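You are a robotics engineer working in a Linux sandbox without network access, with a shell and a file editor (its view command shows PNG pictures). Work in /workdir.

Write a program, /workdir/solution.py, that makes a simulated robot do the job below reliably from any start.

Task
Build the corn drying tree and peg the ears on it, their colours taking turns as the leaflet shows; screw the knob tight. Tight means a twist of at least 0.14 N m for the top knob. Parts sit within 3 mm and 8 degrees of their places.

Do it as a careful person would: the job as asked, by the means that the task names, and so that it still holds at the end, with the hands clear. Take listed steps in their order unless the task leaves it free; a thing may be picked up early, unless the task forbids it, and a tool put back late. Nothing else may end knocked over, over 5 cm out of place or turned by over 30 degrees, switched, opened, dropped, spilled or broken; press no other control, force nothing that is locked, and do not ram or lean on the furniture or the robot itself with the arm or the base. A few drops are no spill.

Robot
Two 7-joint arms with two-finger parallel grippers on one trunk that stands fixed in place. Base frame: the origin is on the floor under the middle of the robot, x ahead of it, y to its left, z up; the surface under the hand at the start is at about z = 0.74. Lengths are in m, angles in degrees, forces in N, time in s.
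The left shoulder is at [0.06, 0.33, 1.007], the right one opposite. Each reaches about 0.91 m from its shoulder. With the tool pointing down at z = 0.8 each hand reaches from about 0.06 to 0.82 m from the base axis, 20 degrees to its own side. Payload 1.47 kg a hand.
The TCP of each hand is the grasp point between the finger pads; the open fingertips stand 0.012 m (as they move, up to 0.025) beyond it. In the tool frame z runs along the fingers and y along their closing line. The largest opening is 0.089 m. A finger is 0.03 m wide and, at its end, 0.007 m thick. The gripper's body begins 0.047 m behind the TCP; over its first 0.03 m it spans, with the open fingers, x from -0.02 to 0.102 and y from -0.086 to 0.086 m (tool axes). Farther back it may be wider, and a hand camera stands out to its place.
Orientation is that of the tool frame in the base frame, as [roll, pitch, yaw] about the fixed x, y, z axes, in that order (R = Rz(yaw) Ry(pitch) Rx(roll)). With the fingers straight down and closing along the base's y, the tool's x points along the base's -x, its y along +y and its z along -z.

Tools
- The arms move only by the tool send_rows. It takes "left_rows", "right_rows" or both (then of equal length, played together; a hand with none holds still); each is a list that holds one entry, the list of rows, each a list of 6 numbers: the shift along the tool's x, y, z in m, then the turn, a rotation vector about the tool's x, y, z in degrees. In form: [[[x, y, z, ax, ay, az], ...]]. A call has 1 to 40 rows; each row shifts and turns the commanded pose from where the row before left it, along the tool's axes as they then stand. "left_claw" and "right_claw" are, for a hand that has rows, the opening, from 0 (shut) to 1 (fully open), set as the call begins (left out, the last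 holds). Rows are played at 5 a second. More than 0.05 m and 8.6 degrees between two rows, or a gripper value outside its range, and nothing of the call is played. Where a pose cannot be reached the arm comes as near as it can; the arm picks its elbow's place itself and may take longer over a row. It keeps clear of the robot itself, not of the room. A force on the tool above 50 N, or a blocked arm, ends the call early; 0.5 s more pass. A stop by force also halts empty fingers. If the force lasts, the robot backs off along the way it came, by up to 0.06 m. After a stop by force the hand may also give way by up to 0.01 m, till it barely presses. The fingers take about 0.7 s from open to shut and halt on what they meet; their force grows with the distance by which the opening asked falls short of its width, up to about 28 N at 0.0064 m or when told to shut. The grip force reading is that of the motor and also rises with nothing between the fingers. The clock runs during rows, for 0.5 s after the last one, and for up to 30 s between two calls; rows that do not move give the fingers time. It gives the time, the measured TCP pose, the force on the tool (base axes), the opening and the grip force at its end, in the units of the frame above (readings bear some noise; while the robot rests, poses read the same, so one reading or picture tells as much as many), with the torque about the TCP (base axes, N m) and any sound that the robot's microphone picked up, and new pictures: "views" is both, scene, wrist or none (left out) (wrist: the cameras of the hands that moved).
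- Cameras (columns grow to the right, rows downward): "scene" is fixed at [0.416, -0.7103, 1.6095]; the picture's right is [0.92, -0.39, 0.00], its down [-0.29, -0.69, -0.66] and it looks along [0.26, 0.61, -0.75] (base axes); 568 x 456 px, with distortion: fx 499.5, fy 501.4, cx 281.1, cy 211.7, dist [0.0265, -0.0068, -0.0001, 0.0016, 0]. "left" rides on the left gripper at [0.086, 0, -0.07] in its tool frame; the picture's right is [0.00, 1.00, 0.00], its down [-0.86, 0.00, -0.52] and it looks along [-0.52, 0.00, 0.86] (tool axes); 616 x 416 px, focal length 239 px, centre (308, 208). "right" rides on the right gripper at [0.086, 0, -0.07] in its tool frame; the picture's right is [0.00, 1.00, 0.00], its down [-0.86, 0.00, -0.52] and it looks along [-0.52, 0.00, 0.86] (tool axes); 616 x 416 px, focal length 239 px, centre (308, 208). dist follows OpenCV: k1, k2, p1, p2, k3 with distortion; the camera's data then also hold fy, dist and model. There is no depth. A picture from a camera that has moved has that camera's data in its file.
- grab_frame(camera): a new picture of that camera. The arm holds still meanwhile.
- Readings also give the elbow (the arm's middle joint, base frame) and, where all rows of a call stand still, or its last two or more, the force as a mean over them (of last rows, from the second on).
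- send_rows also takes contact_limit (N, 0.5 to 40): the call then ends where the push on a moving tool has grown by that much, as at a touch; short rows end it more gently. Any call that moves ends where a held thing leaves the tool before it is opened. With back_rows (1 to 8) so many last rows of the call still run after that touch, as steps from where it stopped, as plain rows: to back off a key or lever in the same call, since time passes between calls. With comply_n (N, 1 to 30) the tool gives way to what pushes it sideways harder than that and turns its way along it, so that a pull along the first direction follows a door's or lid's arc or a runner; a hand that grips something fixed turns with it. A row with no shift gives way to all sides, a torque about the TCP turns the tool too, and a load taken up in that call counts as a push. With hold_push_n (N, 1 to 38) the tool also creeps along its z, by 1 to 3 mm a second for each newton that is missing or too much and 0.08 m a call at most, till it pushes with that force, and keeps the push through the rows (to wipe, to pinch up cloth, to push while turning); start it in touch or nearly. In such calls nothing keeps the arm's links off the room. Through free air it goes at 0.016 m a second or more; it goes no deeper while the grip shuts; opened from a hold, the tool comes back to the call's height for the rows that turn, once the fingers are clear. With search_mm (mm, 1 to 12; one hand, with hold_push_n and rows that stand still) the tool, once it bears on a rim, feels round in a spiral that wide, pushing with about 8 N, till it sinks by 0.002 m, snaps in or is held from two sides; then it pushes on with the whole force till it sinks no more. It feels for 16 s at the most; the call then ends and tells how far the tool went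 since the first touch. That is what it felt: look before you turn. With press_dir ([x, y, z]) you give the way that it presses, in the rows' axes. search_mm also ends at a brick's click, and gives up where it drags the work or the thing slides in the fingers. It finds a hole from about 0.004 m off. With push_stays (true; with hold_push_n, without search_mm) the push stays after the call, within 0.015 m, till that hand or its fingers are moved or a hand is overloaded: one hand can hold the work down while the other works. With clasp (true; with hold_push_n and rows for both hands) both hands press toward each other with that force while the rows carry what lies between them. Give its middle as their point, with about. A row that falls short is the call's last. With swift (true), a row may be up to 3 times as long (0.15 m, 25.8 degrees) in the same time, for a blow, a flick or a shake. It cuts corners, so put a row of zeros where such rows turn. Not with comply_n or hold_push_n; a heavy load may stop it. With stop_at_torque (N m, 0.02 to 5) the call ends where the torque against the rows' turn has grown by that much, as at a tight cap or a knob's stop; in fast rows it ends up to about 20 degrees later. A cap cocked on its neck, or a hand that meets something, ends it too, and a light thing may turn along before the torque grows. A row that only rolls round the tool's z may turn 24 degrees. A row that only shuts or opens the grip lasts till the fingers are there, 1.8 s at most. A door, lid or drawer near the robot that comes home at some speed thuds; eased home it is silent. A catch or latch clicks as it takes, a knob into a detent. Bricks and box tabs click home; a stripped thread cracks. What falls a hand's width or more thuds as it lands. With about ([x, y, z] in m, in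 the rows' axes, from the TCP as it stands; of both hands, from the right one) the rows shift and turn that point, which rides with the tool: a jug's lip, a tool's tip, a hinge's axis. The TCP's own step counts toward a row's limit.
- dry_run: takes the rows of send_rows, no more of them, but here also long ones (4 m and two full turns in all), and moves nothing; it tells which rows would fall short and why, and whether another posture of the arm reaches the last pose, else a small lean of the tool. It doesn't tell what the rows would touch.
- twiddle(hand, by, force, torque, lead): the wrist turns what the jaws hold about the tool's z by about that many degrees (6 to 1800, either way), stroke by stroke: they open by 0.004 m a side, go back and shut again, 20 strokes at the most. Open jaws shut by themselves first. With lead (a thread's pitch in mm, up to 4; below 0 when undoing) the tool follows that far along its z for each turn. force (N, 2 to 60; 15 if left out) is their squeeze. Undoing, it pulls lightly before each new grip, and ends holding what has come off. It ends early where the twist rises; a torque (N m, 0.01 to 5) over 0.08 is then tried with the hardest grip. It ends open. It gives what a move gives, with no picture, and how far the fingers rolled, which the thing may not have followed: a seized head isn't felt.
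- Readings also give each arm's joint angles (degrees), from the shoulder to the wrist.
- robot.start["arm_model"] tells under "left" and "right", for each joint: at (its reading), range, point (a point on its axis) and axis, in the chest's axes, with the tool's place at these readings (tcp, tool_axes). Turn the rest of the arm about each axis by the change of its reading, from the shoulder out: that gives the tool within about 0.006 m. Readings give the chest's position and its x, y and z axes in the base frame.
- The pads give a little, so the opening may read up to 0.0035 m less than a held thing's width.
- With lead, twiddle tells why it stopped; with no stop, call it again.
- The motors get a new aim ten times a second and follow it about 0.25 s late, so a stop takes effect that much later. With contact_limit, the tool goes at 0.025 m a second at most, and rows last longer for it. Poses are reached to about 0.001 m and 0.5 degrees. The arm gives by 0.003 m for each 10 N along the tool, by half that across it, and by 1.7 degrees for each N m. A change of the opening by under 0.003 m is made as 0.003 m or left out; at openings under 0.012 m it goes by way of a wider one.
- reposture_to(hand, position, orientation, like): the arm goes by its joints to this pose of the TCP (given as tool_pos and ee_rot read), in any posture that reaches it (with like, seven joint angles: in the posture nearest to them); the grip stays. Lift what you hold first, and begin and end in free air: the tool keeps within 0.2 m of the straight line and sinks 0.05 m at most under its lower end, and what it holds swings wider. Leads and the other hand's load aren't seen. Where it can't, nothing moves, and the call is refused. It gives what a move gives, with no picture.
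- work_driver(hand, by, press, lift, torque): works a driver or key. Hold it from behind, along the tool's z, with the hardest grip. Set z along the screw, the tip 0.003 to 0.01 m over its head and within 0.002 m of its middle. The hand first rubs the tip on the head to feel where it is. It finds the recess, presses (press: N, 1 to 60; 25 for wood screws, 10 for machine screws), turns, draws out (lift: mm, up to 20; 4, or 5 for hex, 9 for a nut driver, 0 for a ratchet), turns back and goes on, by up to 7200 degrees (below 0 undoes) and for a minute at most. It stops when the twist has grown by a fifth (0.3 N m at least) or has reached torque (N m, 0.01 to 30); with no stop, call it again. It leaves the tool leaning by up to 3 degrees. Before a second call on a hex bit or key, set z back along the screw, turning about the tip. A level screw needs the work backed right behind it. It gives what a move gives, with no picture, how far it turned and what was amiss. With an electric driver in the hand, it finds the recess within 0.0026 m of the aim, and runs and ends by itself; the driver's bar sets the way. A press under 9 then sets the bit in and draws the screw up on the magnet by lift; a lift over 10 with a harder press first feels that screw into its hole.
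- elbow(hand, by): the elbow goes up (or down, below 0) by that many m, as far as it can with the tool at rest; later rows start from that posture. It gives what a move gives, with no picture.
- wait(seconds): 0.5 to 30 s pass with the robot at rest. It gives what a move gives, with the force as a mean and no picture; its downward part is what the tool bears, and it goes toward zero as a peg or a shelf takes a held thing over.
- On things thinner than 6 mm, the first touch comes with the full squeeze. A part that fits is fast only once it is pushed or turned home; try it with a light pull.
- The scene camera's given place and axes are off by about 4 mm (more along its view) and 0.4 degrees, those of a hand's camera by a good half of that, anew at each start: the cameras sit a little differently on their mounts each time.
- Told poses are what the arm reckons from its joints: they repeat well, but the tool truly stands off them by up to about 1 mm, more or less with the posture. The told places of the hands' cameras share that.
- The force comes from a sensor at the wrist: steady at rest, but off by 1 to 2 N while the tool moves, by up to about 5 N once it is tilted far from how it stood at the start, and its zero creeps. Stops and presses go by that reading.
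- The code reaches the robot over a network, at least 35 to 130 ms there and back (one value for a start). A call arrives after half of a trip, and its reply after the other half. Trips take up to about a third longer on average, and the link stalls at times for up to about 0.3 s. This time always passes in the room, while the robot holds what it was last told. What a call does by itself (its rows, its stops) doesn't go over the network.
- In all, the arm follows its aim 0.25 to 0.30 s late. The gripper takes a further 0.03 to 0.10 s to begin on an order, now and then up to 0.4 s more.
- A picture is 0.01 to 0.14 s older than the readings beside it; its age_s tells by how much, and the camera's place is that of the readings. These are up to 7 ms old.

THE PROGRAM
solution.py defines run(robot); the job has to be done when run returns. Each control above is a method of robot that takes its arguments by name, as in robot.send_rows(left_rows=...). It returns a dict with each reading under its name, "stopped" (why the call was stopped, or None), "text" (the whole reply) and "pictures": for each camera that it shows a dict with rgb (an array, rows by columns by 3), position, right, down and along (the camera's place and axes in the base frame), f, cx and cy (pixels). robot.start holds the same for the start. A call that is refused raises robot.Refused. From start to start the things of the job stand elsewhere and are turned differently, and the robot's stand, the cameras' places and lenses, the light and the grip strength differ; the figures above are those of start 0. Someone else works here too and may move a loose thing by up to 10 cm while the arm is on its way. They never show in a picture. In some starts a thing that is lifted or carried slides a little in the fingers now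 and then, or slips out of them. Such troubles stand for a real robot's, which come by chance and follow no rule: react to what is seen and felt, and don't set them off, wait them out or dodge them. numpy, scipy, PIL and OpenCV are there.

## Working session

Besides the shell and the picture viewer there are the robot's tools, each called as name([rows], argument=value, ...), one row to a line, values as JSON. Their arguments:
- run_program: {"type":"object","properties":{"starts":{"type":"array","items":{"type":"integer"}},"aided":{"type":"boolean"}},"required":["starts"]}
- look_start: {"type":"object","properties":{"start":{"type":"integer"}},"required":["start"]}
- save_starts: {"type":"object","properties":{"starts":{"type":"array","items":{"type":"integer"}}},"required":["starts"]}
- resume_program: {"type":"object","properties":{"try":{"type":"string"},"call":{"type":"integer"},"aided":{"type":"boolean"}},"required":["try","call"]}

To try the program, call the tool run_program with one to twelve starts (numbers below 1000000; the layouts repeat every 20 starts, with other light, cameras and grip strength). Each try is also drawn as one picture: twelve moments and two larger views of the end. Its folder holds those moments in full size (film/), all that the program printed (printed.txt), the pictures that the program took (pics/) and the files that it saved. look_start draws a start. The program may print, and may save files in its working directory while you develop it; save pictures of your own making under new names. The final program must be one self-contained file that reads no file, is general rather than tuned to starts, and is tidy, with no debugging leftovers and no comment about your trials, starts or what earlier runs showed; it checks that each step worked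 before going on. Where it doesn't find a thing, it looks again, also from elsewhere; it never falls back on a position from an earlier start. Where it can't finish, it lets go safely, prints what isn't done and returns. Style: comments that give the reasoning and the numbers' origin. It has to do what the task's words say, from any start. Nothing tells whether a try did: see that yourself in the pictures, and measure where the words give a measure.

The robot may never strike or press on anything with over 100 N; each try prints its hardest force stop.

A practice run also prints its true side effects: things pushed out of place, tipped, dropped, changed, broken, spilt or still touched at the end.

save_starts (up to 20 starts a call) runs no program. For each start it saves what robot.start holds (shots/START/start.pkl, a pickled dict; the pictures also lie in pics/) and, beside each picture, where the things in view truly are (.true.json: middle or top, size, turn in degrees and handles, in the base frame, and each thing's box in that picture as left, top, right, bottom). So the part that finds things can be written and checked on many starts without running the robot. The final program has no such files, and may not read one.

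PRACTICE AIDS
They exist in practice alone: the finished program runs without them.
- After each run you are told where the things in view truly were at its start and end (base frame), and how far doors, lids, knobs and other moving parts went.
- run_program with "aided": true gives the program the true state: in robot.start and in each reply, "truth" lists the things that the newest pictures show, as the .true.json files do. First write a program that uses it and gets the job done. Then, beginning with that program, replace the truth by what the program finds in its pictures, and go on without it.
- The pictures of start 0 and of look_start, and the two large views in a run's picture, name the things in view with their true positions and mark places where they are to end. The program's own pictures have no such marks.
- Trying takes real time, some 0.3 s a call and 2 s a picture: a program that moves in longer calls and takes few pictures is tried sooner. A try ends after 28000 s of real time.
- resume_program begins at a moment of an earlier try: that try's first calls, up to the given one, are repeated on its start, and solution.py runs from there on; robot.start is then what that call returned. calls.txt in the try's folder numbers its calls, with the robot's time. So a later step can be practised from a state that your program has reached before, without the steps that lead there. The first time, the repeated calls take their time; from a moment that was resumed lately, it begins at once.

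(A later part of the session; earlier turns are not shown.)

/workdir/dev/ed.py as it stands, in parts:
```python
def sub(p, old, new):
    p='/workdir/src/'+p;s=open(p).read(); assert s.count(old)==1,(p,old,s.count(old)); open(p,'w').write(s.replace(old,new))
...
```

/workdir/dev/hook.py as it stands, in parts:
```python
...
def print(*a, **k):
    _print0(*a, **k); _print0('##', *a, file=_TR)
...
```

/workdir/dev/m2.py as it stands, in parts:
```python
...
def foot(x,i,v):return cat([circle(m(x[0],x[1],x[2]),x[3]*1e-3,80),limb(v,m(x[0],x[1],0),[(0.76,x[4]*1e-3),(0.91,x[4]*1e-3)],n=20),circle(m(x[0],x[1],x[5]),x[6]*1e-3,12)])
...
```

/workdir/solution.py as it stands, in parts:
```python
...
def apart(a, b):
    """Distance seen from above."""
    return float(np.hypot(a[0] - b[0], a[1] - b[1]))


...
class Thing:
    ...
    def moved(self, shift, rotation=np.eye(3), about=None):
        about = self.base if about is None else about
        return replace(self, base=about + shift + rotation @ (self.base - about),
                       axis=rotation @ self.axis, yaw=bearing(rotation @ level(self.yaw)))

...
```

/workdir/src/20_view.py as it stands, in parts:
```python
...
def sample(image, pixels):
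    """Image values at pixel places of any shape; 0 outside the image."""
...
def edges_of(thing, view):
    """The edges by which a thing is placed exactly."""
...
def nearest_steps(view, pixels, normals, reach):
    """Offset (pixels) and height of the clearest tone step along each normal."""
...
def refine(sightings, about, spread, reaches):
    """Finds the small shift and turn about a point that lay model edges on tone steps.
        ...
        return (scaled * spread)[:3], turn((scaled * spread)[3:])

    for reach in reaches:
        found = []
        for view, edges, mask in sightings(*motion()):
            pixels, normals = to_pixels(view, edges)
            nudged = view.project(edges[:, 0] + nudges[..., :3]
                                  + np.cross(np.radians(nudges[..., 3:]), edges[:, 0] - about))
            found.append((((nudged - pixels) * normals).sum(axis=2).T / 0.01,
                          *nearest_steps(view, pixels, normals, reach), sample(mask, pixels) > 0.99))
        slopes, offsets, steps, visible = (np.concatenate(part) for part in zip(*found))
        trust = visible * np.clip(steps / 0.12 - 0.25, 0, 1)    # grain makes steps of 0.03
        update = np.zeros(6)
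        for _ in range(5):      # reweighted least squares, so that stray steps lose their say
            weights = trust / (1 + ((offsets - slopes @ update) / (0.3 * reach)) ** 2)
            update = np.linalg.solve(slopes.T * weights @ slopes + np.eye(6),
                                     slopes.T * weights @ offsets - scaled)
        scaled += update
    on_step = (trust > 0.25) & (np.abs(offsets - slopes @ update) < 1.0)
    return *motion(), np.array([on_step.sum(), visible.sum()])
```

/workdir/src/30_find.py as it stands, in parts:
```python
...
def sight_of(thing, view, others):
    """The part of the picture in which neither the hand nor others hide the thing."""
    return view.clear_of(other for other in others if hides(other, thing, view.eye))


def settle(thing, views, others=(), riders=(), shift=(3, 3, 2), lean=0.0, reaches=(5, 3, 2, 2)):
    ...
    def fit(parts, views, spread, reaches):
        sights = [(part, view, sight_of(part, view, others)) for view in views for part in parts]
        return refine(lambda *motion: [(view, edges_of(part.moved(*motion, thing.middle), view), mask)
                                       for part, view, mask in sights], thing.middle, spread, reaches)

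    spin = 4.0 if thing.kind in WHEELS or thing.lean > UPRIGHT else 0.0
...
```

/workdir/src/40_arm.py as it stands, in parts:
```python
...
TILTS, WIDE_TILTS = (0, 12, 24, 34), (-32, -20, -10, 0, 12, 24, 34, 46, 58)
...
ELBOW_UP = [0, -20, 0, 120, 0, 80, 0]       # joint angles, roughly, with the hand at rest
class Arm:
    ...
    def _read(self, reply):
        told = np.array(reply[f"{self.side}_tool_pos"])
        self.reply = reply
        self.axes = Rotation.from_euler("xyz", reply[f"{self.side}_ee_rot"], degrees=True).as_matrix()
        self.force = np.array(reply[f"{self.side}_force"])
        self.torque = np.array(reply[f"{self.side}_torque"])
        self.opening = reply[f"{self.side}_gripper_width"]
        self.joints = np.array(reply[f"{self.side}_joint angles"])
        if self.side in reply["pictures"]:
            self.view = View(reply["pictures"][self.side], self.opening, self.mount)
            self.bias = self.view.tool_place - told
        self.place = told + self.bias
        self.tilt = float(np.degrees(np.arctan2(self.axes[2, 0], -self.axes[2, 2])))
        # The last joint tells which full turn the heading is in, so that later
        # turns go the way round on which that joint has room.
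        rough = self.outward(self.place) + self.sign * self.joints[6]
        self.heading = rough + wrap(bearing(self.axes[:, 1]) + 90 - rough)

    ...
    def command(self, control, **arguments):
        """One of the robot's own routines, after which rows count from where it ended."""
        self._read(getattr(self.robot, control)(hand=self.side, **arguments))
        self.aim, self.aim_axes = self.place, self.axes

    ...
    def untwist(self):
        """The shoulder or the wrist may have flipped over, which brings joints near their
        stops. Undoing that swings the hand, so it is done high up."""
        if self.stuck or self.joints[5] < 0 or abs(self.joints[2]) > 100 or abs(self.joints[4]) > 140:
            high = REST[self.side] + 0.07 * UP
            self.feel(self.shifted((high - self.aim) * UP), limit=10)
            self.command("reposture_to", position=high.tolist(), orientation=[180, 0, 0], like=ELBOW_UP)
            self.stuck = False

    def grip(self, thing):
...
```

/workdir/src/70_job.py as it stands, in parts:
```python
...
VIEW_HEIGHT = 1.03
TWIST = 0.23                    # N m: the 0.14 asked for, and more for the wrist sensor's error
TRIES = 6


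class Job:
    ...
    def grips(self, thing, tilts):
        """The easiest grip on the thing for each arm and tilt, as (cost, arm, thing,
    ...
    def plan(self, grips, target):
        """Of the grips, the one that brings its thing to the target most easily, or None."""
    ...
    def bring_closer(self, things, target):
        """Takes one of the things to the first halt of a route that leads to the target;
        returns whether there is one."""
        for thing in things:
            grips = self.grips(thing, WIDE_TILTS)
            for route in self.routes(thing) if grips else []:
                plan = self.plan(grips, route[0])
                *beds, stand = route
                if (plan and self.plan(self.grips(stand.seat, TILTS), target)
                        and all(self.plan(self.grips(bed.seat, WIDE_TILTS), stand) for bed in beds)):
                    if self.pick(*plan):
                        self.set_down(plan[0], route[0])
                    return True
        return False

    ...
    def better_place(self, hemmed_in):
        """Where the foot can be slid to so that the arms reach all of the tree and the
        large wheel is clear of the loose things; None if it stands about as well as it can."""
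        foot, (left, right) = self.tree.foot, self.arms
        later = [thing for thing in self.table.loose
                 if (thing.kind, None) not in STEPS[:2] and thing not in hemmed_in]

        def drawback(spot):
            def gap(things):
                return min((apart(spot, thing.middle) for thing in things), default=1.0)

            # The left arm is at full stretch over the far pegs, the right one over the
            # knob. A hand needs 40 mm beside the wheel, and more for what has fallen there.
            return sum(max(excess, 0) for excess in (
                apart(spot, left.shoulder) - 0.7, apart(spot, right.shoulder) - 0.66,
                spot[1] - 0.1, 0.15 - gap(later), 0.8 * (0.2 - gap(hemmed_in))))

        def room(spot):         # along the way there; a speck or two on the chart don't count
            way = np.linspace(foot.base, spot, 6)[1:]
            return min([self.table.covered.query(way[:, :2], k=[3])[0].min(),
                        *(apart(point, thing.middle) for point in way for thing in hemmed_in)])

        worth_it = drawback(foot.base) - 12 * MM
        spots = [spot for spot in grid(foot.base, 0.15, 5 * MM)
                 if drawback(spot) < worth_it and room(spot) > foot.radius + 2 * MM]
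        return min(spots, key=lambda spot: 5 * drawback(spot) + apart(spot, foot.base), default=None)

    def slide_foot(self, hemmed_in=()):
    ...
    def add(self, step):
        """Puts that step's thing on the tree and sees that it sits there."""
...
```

```bash
cd /workdir && ls runs/017_start157 && cat runs/017_start157/printed.txt | tail -20 && echo ---- && cat runs/017_start158/printed.txt | tail -20 && ls runs/017_start157/film | tail -5 && cat dev/show.py && cat dev/drop2.py && cat dev/hook.py
```

```text
calls.txt
film
film.png
log.pkl
pics
printed.txt
solution.py
trace.txt
DROP short spacer [ 0.54 -0.08  0.91] 77.0
Mishap: dev
DROP knob [ 0.49 -0.03  0.89] 263.9
Mishap: dev
Mishap: no knob can be brought to the tree
Mishap: no knob can be brought to the tree
Mishap: no knob can be brought to the tree
Mishap: no knob can be brought to the tree
Not done: the tree lacks 4 x yellow ear, 4 x red ear, 1 x knob, 3 x purple ear, 3 x cream ear
Not done: the knob is not tight.
real 681 cpu 157 pics 76
----
DROP washer [ 0.45 -0.12  0.89] 177.4
Mishap: dev
DROP knob [ 0.48 -0.06  0.9 ] 240.8
Mishap: dev
Mishap: no knob can be brought to the tree
Mishap: no knob can be brought to the tree
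Mishap: no knob can be brought to the tree
Mishap: no knob can be brought to the tree
Not done: the tree lacks 4 x yellow ear, 4 x red ear, 1 x knob, 3 x purple ear, 3 x cream ear
Not done: the knob is not tight.
real 620 cpu 112 pics 77
07_211s.png
08_251s.png
09_296s.png
10_422s.png
11_503s.png
# show.py out cols scale R  run:idx[,idx..] ...   (R=0 full picture; else crop radius round the fit chosen by idx.k)
from data import *
out,cols,s,R=sys.argv[1],int(sys.argv[2]),float(sys.argv[3]),int(sys.argv[4]);ims=[];lab=[]
for a in sys.argv[5:]:
    d,ix=a.split(':');ix=[(int(i.split('.')[0]),int(i.split('.')[1]) if '.' in i else None) for i in ix.split(',')]
    V=runlog(d.replace('_','_start') if 'start' not in d else d,only=[i for i,_ in ix])
    for i,k in ix:
        v=V[i];F=[Thing(**b) for _,b in v.e['fits']];v.rgb=(255*(v.rgb/255)**0.8).astype(np.uint8)
        im=draw(v,F if k is None else [F[k]],s,text=not R)
        if k is not None: im=draw(v,[edges_of(Thing(**v.e['fits'][k][0]),v)[::3]],s,(255,0,255),im)
        if R:
            c=((v.project(F[k or 0].middle) if F else np.array([308,290]))*s).astype(int);r=int(R*s);im=np.pad(im,((900,900),(900,900),(0,0)))[c[1]+900-r:c[1]+900+r,c[0]+900-r:c[0]+900+r]
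        ims.append(im);lab.append(f'{d}:{i} {v.e["who"][:14]}'+(f' {F[k].score:.2f}' if k is not None else ''))
mont(ims,f'/workdir/v/{out}.png',cols,1,labels=lab)


# ---- dev: open the fingers on the way, to practise the recovery ----
_move0 = Arm.move; _rng = []; _dropped = Counter()
P_DROP = {'short spacer': .4, 'long spacer': .2, 'washer': .8, 'knob': 1}
SKIP_EARS = True
def _move1(s, *poses, step=0.04, **o):
    import sys
    if not _rng: _rng.append(np.random.default_rng(int(abs(s.robot.start['left_tool_pos'][0]) * 1e4)))
    r = _rng[0]; f = sys._getframe(1); names = []
    while f: names.append(f.f_code.co_name); f = f.f_back
    if s.load and names[0] == 'go' and 'set_down' not in names and apart(s.place, poses[-1][0]) > 0.05 \
            and _dropped[s.load.thing.name] < 1:
        _dropped[s.load.thing.name] += 1
        if r.random() < P_DROP.get(s.load.thing.kind, 0):
            rows = s.rows_through(poses, step); k = min(len(rows), r.choice([2, 3, 3, 4]))
            s.play(rows[:k]); s.play(rows[k:k + 2] + [STILL], s.opening + 4 * MM); print('DROP', s.load.thing.name, s.place.round(2), s.reply['time']); s.set_opening(0)
            raise Trouble('dev')
    return _move0(s, *poses, step=step, **o)
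Arm.move = _move1
TRIES = 5
if SKIP_EARS:
    _insist0 = Job.insist
    Job.insist = lambda s, step: step[1] is not None or _insist0(s, step)
    Job.tighten = lambda s: setattr(s, 'tight', True)


# ---- dev logging ----
import pickle as _pk, sys as _sys, time as _tm
np.set_printoptions(precision=4, suppress=True, linewidth=200)
_LOG = []; _TR = open('trace.txt', 'w'); _T0 = _tm.time()
_read0 = Arm._read
def _who():
    f = _sys._getframe(2); n = []
    while f:
        if f.f_code.co_filename.endswith('solution.py') and f.f_code.co_name not in ('run', 'play', '<lambda>', '_read1'): n.append(f.f_code.co_name)
        f = f.f_back
    return '/'.join(n[::-1][-4:])
def _read1(s, reply):
    _read0(s, reply); who = _who(); pic = reply['pictures'].get(s.side); tag = ''
    if pic is not None:
        tag = 'PIC%d' % len(_LOG); s.view.index = len(_LOG)
        _LOG.append(dict(side=s.side, who=who, pic={k: v for k, v in pic.items() if k != 'rgb'}, opening=s.opening, mount=s.mount, time=reply['time'], truth=reply.get('truth'), fits=[]))
    extra = [l[:110] for l in reply['text'].split('\n') if not l.startswith(('time', 'left_', 'right_', 'chest', 'left joints', 'right joints'))]
    _TR.write(f"{reply['time']} {s.side[0]} {who} {(s.place*1000).round(1)} h{s.heading:.0f} t{s.tilt:.0f} w{s.opening*1000:.1f} F{s.force} Tz{s.torque[2]} q{s.joints.round().astype(int).tolist()} e{(np.array(reply[s.side+'_elbow'])*100).round().astype(int).tolist()} {tag} {' | '.join(extra)}\n"); _TR.flush()
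Arm._read = _read1
_print0 = print
def print(*a, **k):
    _print0(*a, **k); _print0('##', *a, file=_TR)
if 'settle' in globals():
    _settle0 = settle
    def settle(thing, views, *a, **k):
        r = _settle0(thing, views, *a, **k)
        if hasattr(views[-1], 'index'):
            _LOG[views[-1].index]['fits'].append((vars(replace(thing)), vars(replace(r))))
        _TR.write(f"      fit {_sys._getframe(1).f_code.co_name} {r.name} {(r.base*1000).round(1)} d{((r.base-thing.base)*1000).round(1)} ax{np.degrees(r.axis[:2]).round(1)} yaw{r.yaw:.1f} s{r.score:.2f} n{len(views)}\n")
        return r
_run0 = run
def run(robot):
    try: _run0(robot)
    finally:
        _pk.dump(_LOG, open('log.pkl', 'wb')); print('real', round(_tm.time() - _T0), 'cpu', round(_tm.process_time()), 'pics', len(_LOG)); _TR.flush()
```

```bash
cd /workdir && awk 'length>100 {print FILENAME": "FNR": "length}' src/*.py; python3 -m pyflakes lib_dev.py 2>&1 | head
```

```text
src/20_view.py: 237: 101
src/30_find.py: 34: 102
src/30_find.py: 35: 102
src/40_arm.py: 33: 102
src/40_arm.py: 174: 102
src/40_arm.py: 177: 104
src/70_job.py: 186: 101
src/70_job.py: 230: 101
python3.13: No module named pyflakes
```

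```bash
cd /workdir && for r in 157 158; do echo == $r; grep -n "fit.* knob" runs/017_start$r/trace.txt | tail -4 | cut -c1-170; grep -n "fit track" runs/017_start$r/trace.txt | tail -1 | cut -c1-170; done; python3 -c "
from PIL import Image
import glob
ims=[Image.open(sorted(glob.glob(f'runs/017_start{r}/film/*'))[-1]).convert('RGB') for r in (157,158)]
W=sum(i.width for i in ims);o=Image.new('RGB',(W,ims[0].height));x=0
for i in ims:o.paste(i,(x,0));x+=i.width
o.save('v/a.png');print(o.size)"
```

```text
== 157
433:      fit place_exactly knob [583.  -13.5 745.1] d[ 0.3 -1.6 -3.4] ax[23.1 41.4] yaw-10.5 s0.69 n18
434:      fit place_exactly knob [587.  -11.9 742.7] d[-2.  0. -4.] ax[ 6.3 32.4] yaw-2.5 s0.62 n18
435:      fit place_exactly knob [579.1  -8.9 745.8] d[ 1.4 -0.5 -2.7] ax[40.7 20.3] yaw-15.8 s0.63 n18
436:      fit place_exactly knob [582.9  -9.9 743.2] d[ 2.9 -2.9 -3.5] ax[22.7 24.5] yaw-0.7 s0.66 n18
418:      fit track small wheel [624.8 -96.  862.3] d[-0.1 -0.  -0.7] ax[-0.5  0.3] yaw5.4 s0.91 n17
== 158
404:      fit place_exactly knob [455.1 115.4 746.5] d[ 1.1 -0.4 -0.2] ax[ 27.7 -14.8] yaw5.6 s0.67 n1
405:      fit place_exactly knob [466.6 108.4 746.1] d[-2.5 -0.5 -0.6] ax[-22.2  15.6] yaw4.4 s0.72 n1
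406:      fit place_exactly knob [454.3 112.4 746.2] d[ 1.1  0.1 -0.5] ax[29.   0.8] yaw0.3 s0.69 n1
407:      fit place_exactly knob [455.2 107.6 746.4] d[ 1.1  0.3 -0.3] ax[24.8 17.6] yaw-4.0 s0.73 n1
372:      fit track small wheel [ 593.1 -130.2  863.9] d[ 0.6 -0.3  0.9] ax[-0.2 -0.5] yaw5.2 s0.88 n16
(1280, 400)
```

View /workdir/v/a.png

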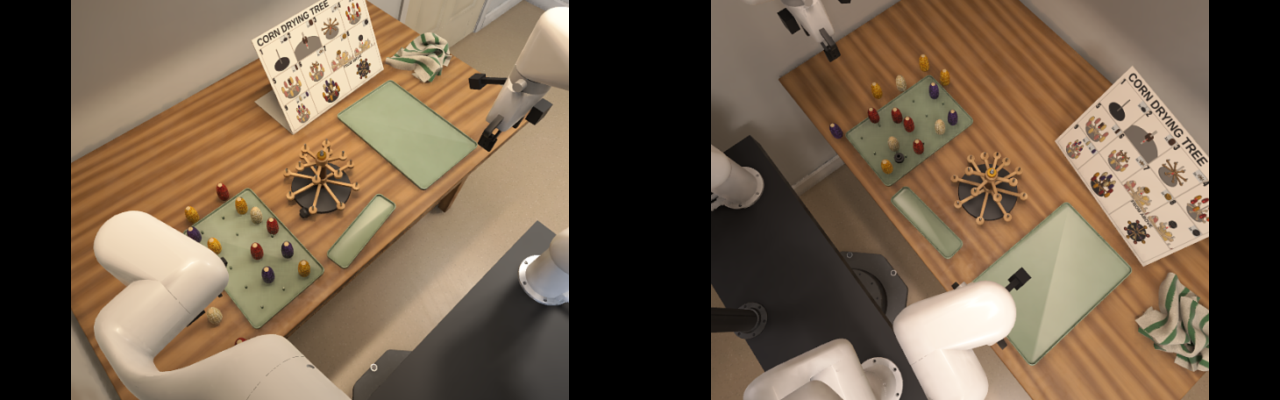

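```bash
cd /workdir && for r in 120 123; do grep -n -B2 -A2 twiddle runs/015_start$r/calls.txt | cut -c1-160; grep "tighten" runs/015_start$r/trace.txt | cut -c1-330; done
```

```text
132-132 386.2 s send_rows
133-133 388.5 s send_rows
134:134 439.8 s twiddle
135:135 492.5 s twiddle
136:136 551.6 s twiddle
137-137 553.0 s send_rows
138-138 557.3 s send_rows
386.2 r tighten/travel/go/move [615.9 -99.5 967.3] h25 t0 w38.8 F[ 0.6  0.3 -0.2] Tz0.01 q[12, 27, 14, 82, -7, 72, 1] e[23, -28, 125] PIC50 
388.5 r insist/tighten/reach_down/feel [615.5 -98.6 938.8] h25 t0 w38.8 F[ 0.5  0.2 -0.1] Tz0.01 q[12, 28, 14, 85, -7, 68, 2] e[24, -28, 124]  
439.8 r work/insist/tighten/command [614.7 -98.3 936.3] h25 t0 w44.9 F[ 0.9  0.2 -0.1] Tz0.01 q[14, 27, 11, 86, -6, 67, 1] e[23, -28, 124]  fingers rolled: 720.0 | strokes: 6
492.5 r work/insist/tighten/command [614.4 -98.1 934.4] h25 t0 w44.9 F[ 0.6 -0.2 -0.3] Tz0.01 q[15, 27, 10, 86, -5, 67, 1] e[23, -27, 124]  fingers rolled: 720.0 | strokes: 6
551.6 r work/insist/tighten/command [615.4 -97.4 932.1] h27 t-0 w44.9 F[ 0.4  0.  -0.4] Tz0.02 q[16, 28, 10, 86, -6, 67, 0] e[23, -27, 124]  fingers rolled: 710.0 | strokes: 7 | stopped: the twist at the wrist rose to the torque asked for
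553.0 r insist/tighten/withdraw/move [615.4 -97.2 975.8] h27 t0 w44.9 F[ 0.5  0.2 -0.3] Tz0.02 q[15, 26, 10, 81, -5, 73, -1] e[23, -27, 125] PIC51 
132-132 392.1 s send_rows
133-133 394.2 s send_rows
134:134 435.9 s twiddle
135:135 496.1 s twiddle
136:136 555.0 s twiddle
137-137 556.5 s send_rows
138-138 561.2 s send_rows
392.1 l tighten/travel/go/move [502.1  68.1 967.7] h-29 t0 w39.2 F[ 0.  -0.6  0.2] Tz0.02 q[-12, 12, 46, 107, -9, 65, 8] e[16, 31, 129] PIC50 
394.2 l insist/tighten/reach_down/feel [502.1  68.4 940. ] h-29 t0 w39.2 F[ 0.3 -0.3  0.3] Tz0.02 q[-11, 13, 45, 110, -11, 61, 9] e[17, 31, 128]  
435.9 l work/insist/tighten/command [502.1  68.3 937.4] h-205 t0 w44.4 F[ 0.6 -0.2  0.3] Tz0.01 q[-11, 14, 45, 109, -12, 62, -166] e[17, 31, 128]  fingers rolled: 720.0 | strokes: 5
496.1 l work/insist/tighten/command [502.2  68.5 935.1] h-26 t-1 w44.4 F[ 0.6 -0.5  0. ] Tz0.01 q[14, 11, 18, 109, -5, 61, 9] e[16, 29, 128]  fingers rolled: 720.0 | strokes: 6
555.0 l work/insist/tighten/command [502.   68.5 933.7] h-23 t-0 w44.4 F[ 0.6 -0.1 -0.2] Tz0.04 q[16, 11, 16, 110, -4, 60, 11] e[16, 29, 128]  fingers rolled: 710.0 | strokes: 7 | stopped: the twist at the wrist rose to the torque asked for
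556.5 l insist/tighten/withdraw/move [501.8  68.9 975.4] h-23 t-0 w44.4 F[ 0.4 -0.1 -0.6] Tz0.02 q[16, 8, 16, 106, -2, 66, 10] e[15, 29, 129] PIC51 
```

```bash
cd /workdir && cat > dev/twist.py <<'E'
import numpy as np
def run(robot):
    s=robot.start
    side=min(('left','right'),key=lambda k:s[k+'_tool_pos'][2])
    def go(rows,**k): return robot.send_rows(**{side+'_rows':[rows]},**k)
    Z=[0.0]*6
    r=go([Z,Z,Z]); t0=r[side+'_torque'][2]
    r=go([Z],**{side+'_claw':0.0}); r=go([Z,Z,Z]); y0=r[side+'_ee_rot'][2]
    out=[]
    for d in [-1.0]*14:
        r=go([[0,0,0,0,0,d],Z,Z,Z]); out.append((round(r[side+'_ee_rot'][2]-y0,1),round(r[side+'_torque'][2]-t0,3)))
    print(side,'undoing (deg, Nm):',out)
E
cp dev/twist.py solution.py
```

```text
(no output)
```

resume_program(try="015_start120", call=136)

```text
start 120: the program ran to its end; ended at 575 s after 17 calls; force stops 0; side effects: tree knob is still touched; picture: runs/018_start120/film.png
truly, at the start (base frame, m): drying tree foot middle [0.616, -0.098, 0.827], turned -176.0 degrees; short spacer middle [0.448, -0.064, 0.754], turned -92.0 degrees; large peg wheel middle [0.538, -0.357, 0.758], turned -91.0 degrees; yellow corn ear middle [0.78, 0.364, 0.772], turned 71.0 degrees; red corn ear middle [0.514, 0.212, 0.776], turned -110.0 degrees; yellow corn ear middle [0.781, 0.256, 0.772], turned 32.0 degrees; red corn ear middle [0.444, 0.369, 0.772], turned -14.0 degrees; yellow corn ear middle [0.462, 0.127, 0.776], turned 112.0 degrees; red corn ear middle [0.595, 0.22, 0.776], turned -90.0 degrees; yellow corn ear middle [0.627, 0.386, 0.772], turned 38.0 degrees; red corn ear middle [0.595, 0.154, 0.776], turned -90.0 degrees; long spacer middle [0.445, -0.177,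 0.774], turned -92.0 degrees; small peg wheel middle [0.72, -0.36, 0.758], turned -91.0 degrees; purple corn ear middle [0.784, 0.196, 0.772], turned -3.0 degrees; cream corn ear middle [0.634, 0.295, 0.776], turned 119.0 degrees; purple corn ear middle [0.513, 0.278, 0.776], turned -67.0 degrees
truly, at the end (base frame, m): drying tree foot middle [0.616, -0.098, 0.827], turned -176.0 degrees; short spacer middle [0.616, -0.098, 0.767], turned -111.0 degrees; large peg wheel middle [0.616, -0.098, 0.791], turned -69.0 degrees; yellow corn ear middle [0.707, -0.063, 0.817], turned 70.0 degrees; red corn ear middle [0.527, -0.058, 0.817], turned -144.0 degrees; yellow corn ear middle [0.65, -0.189, 0.817], turned -3.0 degrees; red corn ear middle [0.656, -0.009, 0.817], turned -49.0 degrees; yellow corn ear middle [0.581, -0.006, 0.817], turned 106.0 degrees; red corn ear middle [0.576, -0.187, 0.817], turned -115.0 degrees; yellow corn ear middle [0.525, -0.132, 0.817], turned -27.0 degrees; red corn ear middle [0.705, -0.138, 0.817], turned -108.0 degrees; long spacer middle [0.617, -0.098, 0.833], turned -134.0 degrees; small peg wheel middle [0.616, -0.099, 0.877], turned -39.0 degrees; purple corn ear middle [0.784, 0.196, 0.772], turned -3.0 degrees; cream corn ear middle [0.634, 0.295, 0.776], turned 119.0 degrees; purple corn ear middle [0.513, 0.277, 0.776], turned -67.0 degrees
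right undoing (deg, Nm): [(0.4, -0.22), (1.7, -0.2), (2.4, -0.16), (3.6, -0.24), (4.4, -0.22), (5.6, -0.18), (6.4, -0.19), (7.6, -0.19), (8.6, -0.24), (9.4, -0.14), (10.7, -0.16), (11.4, -0.17), (12.7, -0.09), (13.5, -0.15)]
```

```bash
cd /workdir && cat > dev/twist.py <<'E'
import numpy as np
def run(robot):
    s=robot.start
    side=min(('left','right'),key=lambda k:s[k+'_tool_pos'][2])
    def go(rows,**k): return robot.send_rows(**{side+'_rows':[rows]},**k)
    Z=[0.0]*6
    t0=np.mean([go([Z])[side+'_torque'][2] for _ in range(6)])
    r=go([Z],**{side+'_claw':0.0}); r=go([Z,Z,Z]); y0=r[side+'_ee_rot'][2]
    out=[]
    for d in [0]+[0.7]*8:
        r=go([[0,0,0,0,0,d],Z,Z,Z]); T=[r[side+'_torque'][2]]+[go([Z])[side+'_torque'][2] for _ in range(3)]
        out.append((round(r[side+'_ee_rot'][2]-y0,1),round(float(np.mean(T)-t0),2)))
    print(side,'tightening further (deg, Nm):',out)
E
cp dev/twist.py solution.py
```

```text
(no output)
```

resume_program(try="015_start123", call=136)

```text
start 123: the program ran to its end; ended at 599 s after 44 calls; force stops 0; side effects: tree knob is still touched; picture: runs/019_start123/film.png
truly, at the start (base frame, m): drying tree foot middle [0.502, 0.069, 0.827], turned -70.0 degrees; short spacer middle [0.304, 0.066, 0.754], turned -91.0 degrees; large peg wheel middle [0.388, -0.26, 0.758], turned -90.0 degrees; yellow corn ear middle [0.586, 0.401, 0.776], turned -37.0 degrees; red corn ear middle [0.312, 0.477, 0.772], turned -66.0 degrees; yellow corn ear middle [0.596, 0.459, 0.772], turned 56.0 degrees; red corn ear middle [0.337, 0.396, 0.776], turned 115.0 degrees; yellow corn ear middle [0.315, 0.254, 0.776], turned -90.0 degrees; red corn ear middle [0.445, 0.32, 0.776], turned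 -90.0 degrees; yellow corn ear middle [0.5, 0.465, 0.772], turned 93.0 degrees; red corn ear middle [0.365, 0.227, 0.776], turned -157.0 degrees; long spacer middle [0.301, -0.047, 0.774], turned -91.0 degrees; small peg wheel middle [0.57, -0.26, 0.758], turned -90.0 degrees; purple corn ear middle [0.554, 0.293, 0.776], turned 121.0 degrees; cream corn ear middle [0.445, 0.386, 0.776], turned -90.0 degrees; purple corn ear middle [0.398, 0.343, 0.776], turned -72.0 degrees
truly, at the end (base frame, m): drying tree foot middle [0.502, 0.069, 0.827], turned -70.0 degrees; short spacer middle [0.502, 0.069, 0.767], turned -78.0 degrees; large peg wheel middle [0.502, 0.069, 0.791], turned -64.0 degrees; yellow corn ear middle [0.46, 0.158, 0.817], turned -64.0 degrees; red corn ear middle [0.535, 0.162, 0.817], turned -122.0 degrees; yellow corn ear middle [0.414, 0.027, 0.817], turned -27.0 degrees; red corn ear middle [0.469, -0.024, 0.817], turned 62.0 degrees; yellow corn ear middle [0.545, -0.019, 0.817], turned -105.0 degrees; red corn ear middle [0.41, 0.101, 0.817], turned -113.0 degrees; yellow corn ear middle [0.591, 0.111, 0.817], turned 59.0 degrees; red corn ear middle [0.594, 0.037, 0.817], turned 149.0 degrees; long spacer middle [0.502, 0.069, 0.833], turned -102.0 degrees; small peg wheel middle [0.503, 0.069, 0.877], turned -64.0 degrees; purple corn ear middle [0.553, 0.293, 0.776], turned 121.0 degrees; cream corn ear middle [0.444, 0.386, 0.776], turned -90.0 degrees; purple corn ear middle [0.397, 0.343, 0.776], turned -72.0 degrees
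left tightening further (deg, Nm): [(0.0, -0.06), (-0.4, 0.08), (-1.3, 0.12), (-1.7, 0.17), (-2.6, 0.13), (-3.3, 0.16), (-4.1, 0.18), (-4.7, 0.19), (-5.4, 0.17)]
```

```bash
cd /workdir; cat > dev/twist.py <<'E'
import numpy as np
def run(robot):
    s=robot.start
    side=min(('left','right'),key=lambda k:s[k+'_tool_pos'][2])
    def go(rows,**k):
        r=robot.send_rows(**{side+'_rows':[rows]},**k)
        for l in r['text'].split('\n'):
            if not l.startswith(('time','left','right','chest')): print('  *',l)
        return r
    Z=[0.0]*6
    T0=[go([Z])[side+'_torque'][2] for _ in range(12)]; t0=np.mean(T0); print('zero',np.round(T0,2))
    r=go([Z],**{side+'_claw':0.0}); r=go([Z,Z,Z]); y0=r[side+'_ee_rot'][2]; print('grip',r[side+'_gripper_width'],r[side+'_gripper_force'])
    out=[]
    for d in [0]+[1]*6+[3]*12:
        r=go([[0,0,0,0,0,d/2]]*2+[Z,Z]); T=[r[side+'_torque'][2]]+[go([Z])[side+'_torque'][2] for _ in range(3)]
        print(round(r[side+'_ee_rot'][2]-y0,1),np.round(np.array(T)-t0,2),r[side+'_gripper_width'],r[side+'_force'])
E
cp dev/twist.py solution.py
```

```text
(no output)
```

resume_program(try="015_start123", call=136)

```text
start 123: the program ran to its end; ended at 645 s after 90 calls; force stops 0; side effects: tree knob is still touched; picture: runs/020_start123/film.png
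truly, at the start (base frame, m): drying tree foot middle [0.502, 0.069, 0.827], turned -70.0 degrees; short spacer middle [0.304, 0.066, 0.754], turned -91.0 degrees; large peg wheel middle [0.388, -0.26, 0.758], turned -90.0 degrees; yellow corn ear middle [0.586, 0.401, 0.776], turned -37.0 degrees; red corn ear middle [0.312, 0.477, 0.772], turned -66.0 degrees; yellow corn ear middle [0.596, 0.459, 0.772], turned 56.0 degrees; red corn ear middle [0.337, 0.396, 0.776], turned 115.0 degrees; yellow corn ear middle [0.315, 0.254, 0.776], turned -90.0 degrees; red corn ear middle [0.445, 0.32, 0.776], turned -90.0 degrees; yellow corn ear middle [0.5, 0.465, 0.772], turned 93.0 degrees; red corn ear middle [0.365, 0.227, 0.776], turned -157.0 degrees; long spacer middle [0.301, -0.047, 0.774], turned -91.0 degrees; small peg wheel middle [0.57, -0.26, 0.758], turned -90.0 degrees; purple corn ear middle [0.554, 0.293, 0.776], turned 121.0 degrees; cream corn ear middle [0.445, 0.386, 0.776], turned -90.0 degrees; purple corn ear middle [0.398, 0.343, 0.776], turned -72.0 degrees
truly, at the end (base frame, m): drying tree foot middle [0.502, 0.069, 0.827], turned -70.0 degrees; short spacer middle [0.502, 0.069, 0.767], turned -78.0 degrees; large peg wheel middle [0.502, 0.069, 0.791], turned -64.0 degrees; yellow corn ear middle [0.46, 0.158, 0.817], turned -64.0 degrees; red corn ear middle [0.535, 0.162, 0.817], turned -122.0 degrees; yellow corn ear middle [0.414, 0.027, 0.817], turned -27.0 degrees; red corn ear middle [0.469, -0.024, 0.817], turned 62.0 degrees; yellow corn ear middle [0.545, -0.019, 0.817], turned -105.0 degrees; yellow corn ear middle [0.591, 0.111, 0.817], turned 59.0 degrees; red corn ear middle [0.594, 0.036, 0.817], turned 149.0 degrees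; long spacer middle [0.502, 0.069, 0.833], turned -102.0 degrees; small peg wheel middle [0.503, 0.069, 0.877], turned -64.0 degrees; purple corn ear middle [0.553, 0.293, 0.776], turned 121.0 degrees; cream corn ear middle [0.444, 0.386, 0.776], turned -90.0 degrees; purple corn ear middle [0.397, 0.343, 0.776], turned -72.0 degrees; cream corn ear middle [0.429, 0.458, 0.772], turned -162.0 degrees
zero [0.03 0.04 0.04 0.04 0.04 0.04 0.04 0.04 0.04 0.04 0.04 0.04]
grip 0.029 28.2
0.0 [-0.04 -0.05 -0.08 -0.08] 0.029 [0.8, -0.1, 0.0]
-0.9 [0.18 0.01 0.01 0.01] 0.029 [0.9, -0.6, 0.3]
-1.7 [0.23 0.2  0.14 0.06] 0.029 [0.6, -0.6, 0.1]
-2.6 [0.19 0.2  0.09 0.07] 0.029 [0.6, -0.5, -0.3]
-3.5 [0.19 0.14 0.14 0.15] 0.0287 [0.3, -0.1, -0.2]
-4.5 [0.18 0.17 0.16 0.17] 0.0287 [0.0, 0.0, -0.2]
-5.8 [0.2  0.15 0.16 0.15] 0.0287 [0.5, -0.2, 0.1]
-8.5 [0.23 0.22 0.21 0.21] 0.0287 [0.3, -0.4, 0.0]
-11.2 [0.46 0.41 0.37 0.35] 0.029 [0.0, -0.7, -0.1]
-14.6 [0.35 0.32 0.31 0.31] 0.0297 [2.6, -1.2, 0.0]
-17.5 [0.35 0.32 0.29 0.29] 0.0297 [-0.8, 0.4, 0.0]
-20.5 [0.27 0.28 0.27 0.25] 0.0301 [0.1, -0.3, 0.1]
-23.7 [0.29 0.23 0.22 0.2 ] 0.0301 [0.1, -0.4, -0.3]
-26.6 [0.25 0.2  0.18 0.19] 0.0301 [0.4, -0.2, -0.3]
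-29.9 [0.15 0.15 0.07 0.01] 0.0297 [0.0, -0.3, 0.1]
-32.8 [0.17 0.15 0.13 0.04] 0.0297 [0.4, -0.3, -0.2]
-35.9 [ 0.15  0.06 -0.01 -0.04] 0.029 [-0.2, 0.5, -0.3]
-38.5 [0.34 0.31 0.32 0.21] 0.0287 [0.2, -0.3, -0.2]
-41.1 [0.44 0.41 0.37 0.34] 0.029 [-0.3, -0.3, -0.1]
```

```bash
cd /workdir && cat > dev/twist.py <<'E'
import numpy as np
def run(robot):
    s=robot.start
    side=min(('left','right'),key=lambda k:s[k+'_tool_pos'][2])
    def extra(r):
        for l in r['text'].split('\n'):
            if not l.startswith(('time','left','right','chest')): print('  *',l)
        return r
    def go(rows,**k): return extra(robot.send_rows(**{side+'_rows':[rows]},**k))
    Z=[0.0]*6
    def curve(steps):
        t0=np.mean([go([Z])[side+'_torque'][2] for _ in range(3)])
        r=go([Z],**{side+'_claw':0.0}); r=go([Z,Z,Z]); y0=r[side+'_ee_rot'][2]; o=[]
        for d in steps:
            r=go([[0,0,0,0,0,d/4]]*4); o.append(f"{(y0-r[side+'_ee_rot'][2]+180)%360-180:.0f}:{r[side+'_torque'][2]-t0:.2f}/{r[side+'_gripper_width']*1e3:.1f}")
        print(round(t0,2),' '.join(o)); go([Z],**{side+'_claw':0.5})
    curve([-4]*14)
    for tq in (0.3,0.35,0.23):
        print('twiddle',tq); extra(robot.twiddle(hand=side,by=720,lead=1.25,torque=tq))
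        curve([-4]*14)
E
cp dev/twist.py solution.py
```

```text
(no output)
```

resume_program(try="015_start123", call=136)

```text
start 123: the program ran to its end; ended at 738 s after 83 calls; force stops 0; side effects: none; picture: runs/021_start123/film.png
truly, at the start (base frame, m): drying tree foot middle [0.502, 0.069, 0.827], turned -70.0 degrees; short spacer middle [0.304, 0.066, 0.754], turned -91.0 degrees; large peg wheel middle [0.388, -0.26, 0.758], turned -90.0 degrees; yellow corn ear middle [0.586, 0.401, 0.776], turned -37.0 degrees; red corn ear middle [0.312, 0.477, 0.772], turned -66.0 degrees; yellow corn ear middle [0.596, 0.459, 0.772], turned 56.0 degrees; red corn ear middle [0.337, 0.396, 0.776], turned 115.0 degrees; yellow corn ear middle [0.315, 0.254, 0.776], turned -90.0 degrees; red corn ear middle [0.445, 0.32, 0.776], turned -90.0 degrees; yellow corn ear middle [0.5, 0.465, 0.772], turned 93.0 degrees; red corn ear middle [0.365, 0.227, 0.776], turned -157.0 degrees; long spacer middle [0.301, -0.047, 0.774], turned -91.0 degrees; small peg wheel middle [0.57, -0.26, 0.758], turned -90.0 degrees; purple corn ear middle [0.554, 0.293, 0.776], turned 121.0 degrees; cream corn ear middle [0.445, 0.386, 0.776], turned -90.0 degrees; purple corn ear middle [0.398, 0.343, 0.776], turned -72.0 degrees
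truly, at the end (base frame, m): drying tree foot middle [0.502, 0.069, 0.827], turned -70.0 degrees; short spacer middle [0.502, 0.069, 0.767], turned -78.0 degrees; large peg wheel middle [0.502, 0.069, 0.791], turned -64.0 degrees; yellow corn ear middle [0.46, 0.158, 0.817], turned -64.0 degrees; red corn ear middle [0.535, 0.162, 0.817], turned -122.0 degrees; yellow corn ear middle [0.414, 0.027, 0.817], turned -27.0 degrees; red corn ear middle [0.469, -0.024, 0.817], turned 62.0 degrees; yellow corn ear middle [0.545, -0.019, 0.817], turned -105.0 degrees; yellow corn ear middle [0.591, 0.111, 0.817], turned 59.0 degrees; red corn ear middle [0.594, 0.037, 0.817], turned 149.0 degrees; long spacer middle [0.502, 0.069, 0.833], turned -101.0 degrees; small peg wheel middle [0.503, 0.069, 0.877], turned -64.0 degrees; purple corn ear middle [0.553, 0.293, 0.776], turned 121.0 degrees; cream corn ear middle [0.444, 0.386, 0.776], turned -90.0 degrees; purple corn ear middle [0.397, 0.343, 0.776], turned -72.0 degrees; cream corn ear middle [0.429, 0.458, 0.772], turned -162.0 degrees
0.04 -3:-0.24/29.0 -8:-0.19/29.0 -12:-0.15/29.0 -16:-0.11/29.0 -20:-0.07/29.0 -24:-0.05/29.0 -28:-0.05/29.0 -32:-0.05/29.0 -36:-0.02/29.0 -40:-0.04/29.0 -44:-0.04/29.0 -48:-0.04/29.0 -52:-0.05/29.0 -56:-0.05/29.0
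twiddle 0.3
  * fingers rolled: 161.0
  * strokes: 4
  * stopped: the twist at the wrist rose to the torque asked for
0.02 -4:-0.23/30.1 -8:-0.16/30.1 -12:-0.15/30.1 -16:-0.12/30.1 -20:-0.08/30.1 -24:-0.04/30.1 -28:-0.03/30.1 -32:-0.03/30.1 -36:-0.03/30.1 -40:-0.02/30.1 -44:-0.02/30.1 -48:-0.01/30.1 -52:-0.02/30.1 -56:-0.01/30.1
twiddle 0.35
  * fingers rolled: 242.0
  * strokes: 5
  * stopped: the twist at the wrist rose to the torque asked for
0.03 -4:-0.23/30.1 -7:-0.21/30.1 -12:-0.18/30.1 -16:-0.13/30.1 -20:-0.09/30.1 -24:-0.05/30.1 -28:-0.03/30.1 -32:-0.04/30.1 -36:-0.04/30.1 -40:-0.02/30.1 -44:-0.03/30.1 -48:-0.04/30.1 -52:-0.04/30.1 -56:-0.03/30.1
twiddle 0.23
  * fingers rolled: 40.0
  * strokes: 2
  * stopped: the twist at the wrist rose to the torque asked for
0.02 -4:-0.20/30.1 -8:-0.18/30.1 -12:-0.15/30.1 -16:-0.12/30.1 -20:-0.09/30.1 -24:-0.07/30.1 -28:-0.04/30.1 -32:-0.03/30.1 -36:-0.03/30.1 -40:-0.03/30.1 -44:-0.03/30.1 -48:-0.03/30.1 -52:-0.02/30.1 -56:-0.04/30.1
```

```bash
cd /workdir && cat dev/ed.py
cd dev && python3 - <<'E'
from ed import *
sub('20_view.py','''            found.append((((nudged - pixels) * normals).sum(axis=2).T / 0.01,
                          *nearest_steps(view, pixels, normals, reach), sample(mask, pixels) > 0.99))
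''','''            found.append((((nudged - pixels) * normals).sum(axis=2).T / 0.01,
                          *nearest_steps(view, pixels, normals, reach),
                          sample(mask, pixels) > 0.99))
''')
sub('30_find.py','''        sights = [(part, view, sight_of(part, view, others)) for view in views for part in parts]
        return refine(lambda *motion: [(view, edges_of(part.moved(*motion, thing.middle), view), mask)
                                       for part, view, mask in sights], thing.middle, spread, reaches)
''','''        def sightings(*motion):
            return [(view, edges_of(part.moved(*motion, thing.middle), view), mask)
                    for part, view, mask in sights]

        sights = [(part, view, sight_of(part, view, others)) for view in views for part in parts]
        return refine(sightings, thing.middle, spread, reaches)
''')
sub('40_arm.py','''        told = np.array(reply[f"{self.side}_tool_pos"])
        self.reply = reply
        self.axes = Rotation.from_euler("xyz", reply[f"{self.side}_ee_rot"], degrees=True).as_matrix()
''','''        told, angles = np.array(reply[f"{self.side}_tool_pos"]), reply[f"{self.side}_ee_rot"]
        self.reply = reply
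        self.axes = Rotation.from_euler("xyz", angles, degrees=True).as_matrix()
''')
sub('40_arm.py','''        if self.stuck or self.joints[5] < 0 or abs(self.joints[2]) > 100 or abs(self.joints[4]) > 140:
''','''        _, _, upper_roll, _, forearm_roll, wrist_bend, _ = self.joints
        if self.stuck or wrist_bend < 0 or abs(upper_roll) > 100 or abs(forearm_roll) > 140:
''')
sub('40_arm.py','''            self.command("reposture_to", position=high.tolist(), orientation=[180, 0, 0], like=ELBOW_UP)
''','''            self.command("reposture_to", position=high.tolist(), orientation=[180, 0, 0],
                         like=ELBOW_UP)
''')
sub('70_job.py','''TWIST = 0.23                    # N m: the 0.14 asked for, and more for the wrist sensor's error
TRIES = 6
''','''TWIST = 0.23                    # N m: the 0.14 asked for, plus thread drag and sensor error
TRIES = 6                       # for each step; from the third on, the table is seen from more sides
''')
E
cd .. && ./build.sh final; awk 'length>100 {print FILENAME": "FNR": "length}' src/*.py
python3 - <<'E'
import re,ast,collections
s=open('/workdir/solution.py').read();t=ast.parse(s)
names=set()
for n in ast.walk(t):
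    if isinstance(n,(ast.FunctionDef,ast.ClassDef)): names.add(n.name)
    if isinstance(n,ast.Name) and isinstance(n.ctx,ast.Store): names.add(n.id)
    if isinstance(n,ast.Attribute) and isinstance(n.ctx,ast.Store): names.add(n.attr)
    if isinstance(n,ast.alias): names.add(n.asname or n.name)
used=collections.Counter()
for n in ast.walk(t):
    if isinstance(n,ast.Name) and isinstance(n.ctx,ast.Load): used[n.id]+=1
    if isinstance(n,ast.Attribute) and isinstance(n.ctx,ast.Load): used[n.attr]+=1
print([n for n in names if not used[n]])
for f in ast.walk(t):
    if isinstance(f,ast.FunctionDef):
        L={n.id for n in ast.walk(f) if isinstance(n,ast.Name) and isinstance(n.ctx,ast.Load)}
        S={n.id for n in ast.walk(f) if isinstance(n,ast.Name) and isinstance(n.ctx,ast.Store)}|{a.arg for a in f.args.args}
        if S-L-{'_','self'}: print(f.name,S-L-{'_','self'})
E
```

```text
def sub(p, old, new):
    p='/workdir/src/'+p;s=open(p).read(); assert s.count(old)==1,(p,old,s.count(old)); open(p,'w').write(s.replace(old,new))
def between(p,a,b,new):
    p='/workdir/src/'+p;s=open(p).read(); i=s.index(a); j=s.index(b,i) if b else len(s); open(p,'w').write(s[:i]+new+s[j:])
1752 solution.py
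src/70_job.py: 9: 101
src/70_job.py: 186: 101
src/70_job.py: 230: 101
['_', 'force', '__init__', 'torque']
```

```bash
cd /workdir/dev && python3 - <<'E'
from ed import *
sub('40_arm.py','''        self.force = np.array(reply[f"{self.side}_force"])
        self.torque = np.array(reply[f"{self.side}_torque"])
''','')
sub('70_job.py','''TRIES = 6                       # for each step; from the third on, the table is seen from more sides
''','''TRIES = 6                       # for each step: enough to look from all sides and vary the grip
''')
sub('70_job.py','''                if (plan and self.plan(self.grips(stand.seat, TILTS), target)
                        and all(self.plan(self.grips(bed.seat, WIDE_TILTS), stand) for bed in beds)):
''','''                if plan and self.plan(self.grips(stand.seat, TILTS), target) and all(
                        self.plan(self.grips(bed.seat, WIDE_TILTS), stand) for bed in beds):
''')
sub('70_job.py','''        return min(spots, key=lambda spot: 5 * drawback(spot) + apart(spot, foot.base), default=None)
''','''        return min(spots, default=None,
                   key=lambda spot: 5 * drawback(spot) + apart(spot, foot.base))
''')
s=open('hook.py').read()
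s=s.replace("F{s.force} Tz{s.torque[2]}","F{np.array(reply[s.side+'_force'])} Tz{reply[s.side+'_torque'][2]}");open('hook.py','w').write(s)
E
cd .. && ./build.sh final; awk 'length>100 {print FILENAME": "FNR": "length}' src/*.py; grep -n -i "start [0-9]\|trial\|run [0-9]\|open(\|pickle\|truth" solution.py; cp -r src dev/src_022; md5sum solution.py
```

```text
1751 solution.py
36a8d8e4f16f1877151a4bb25a489b5a  solution.py
```

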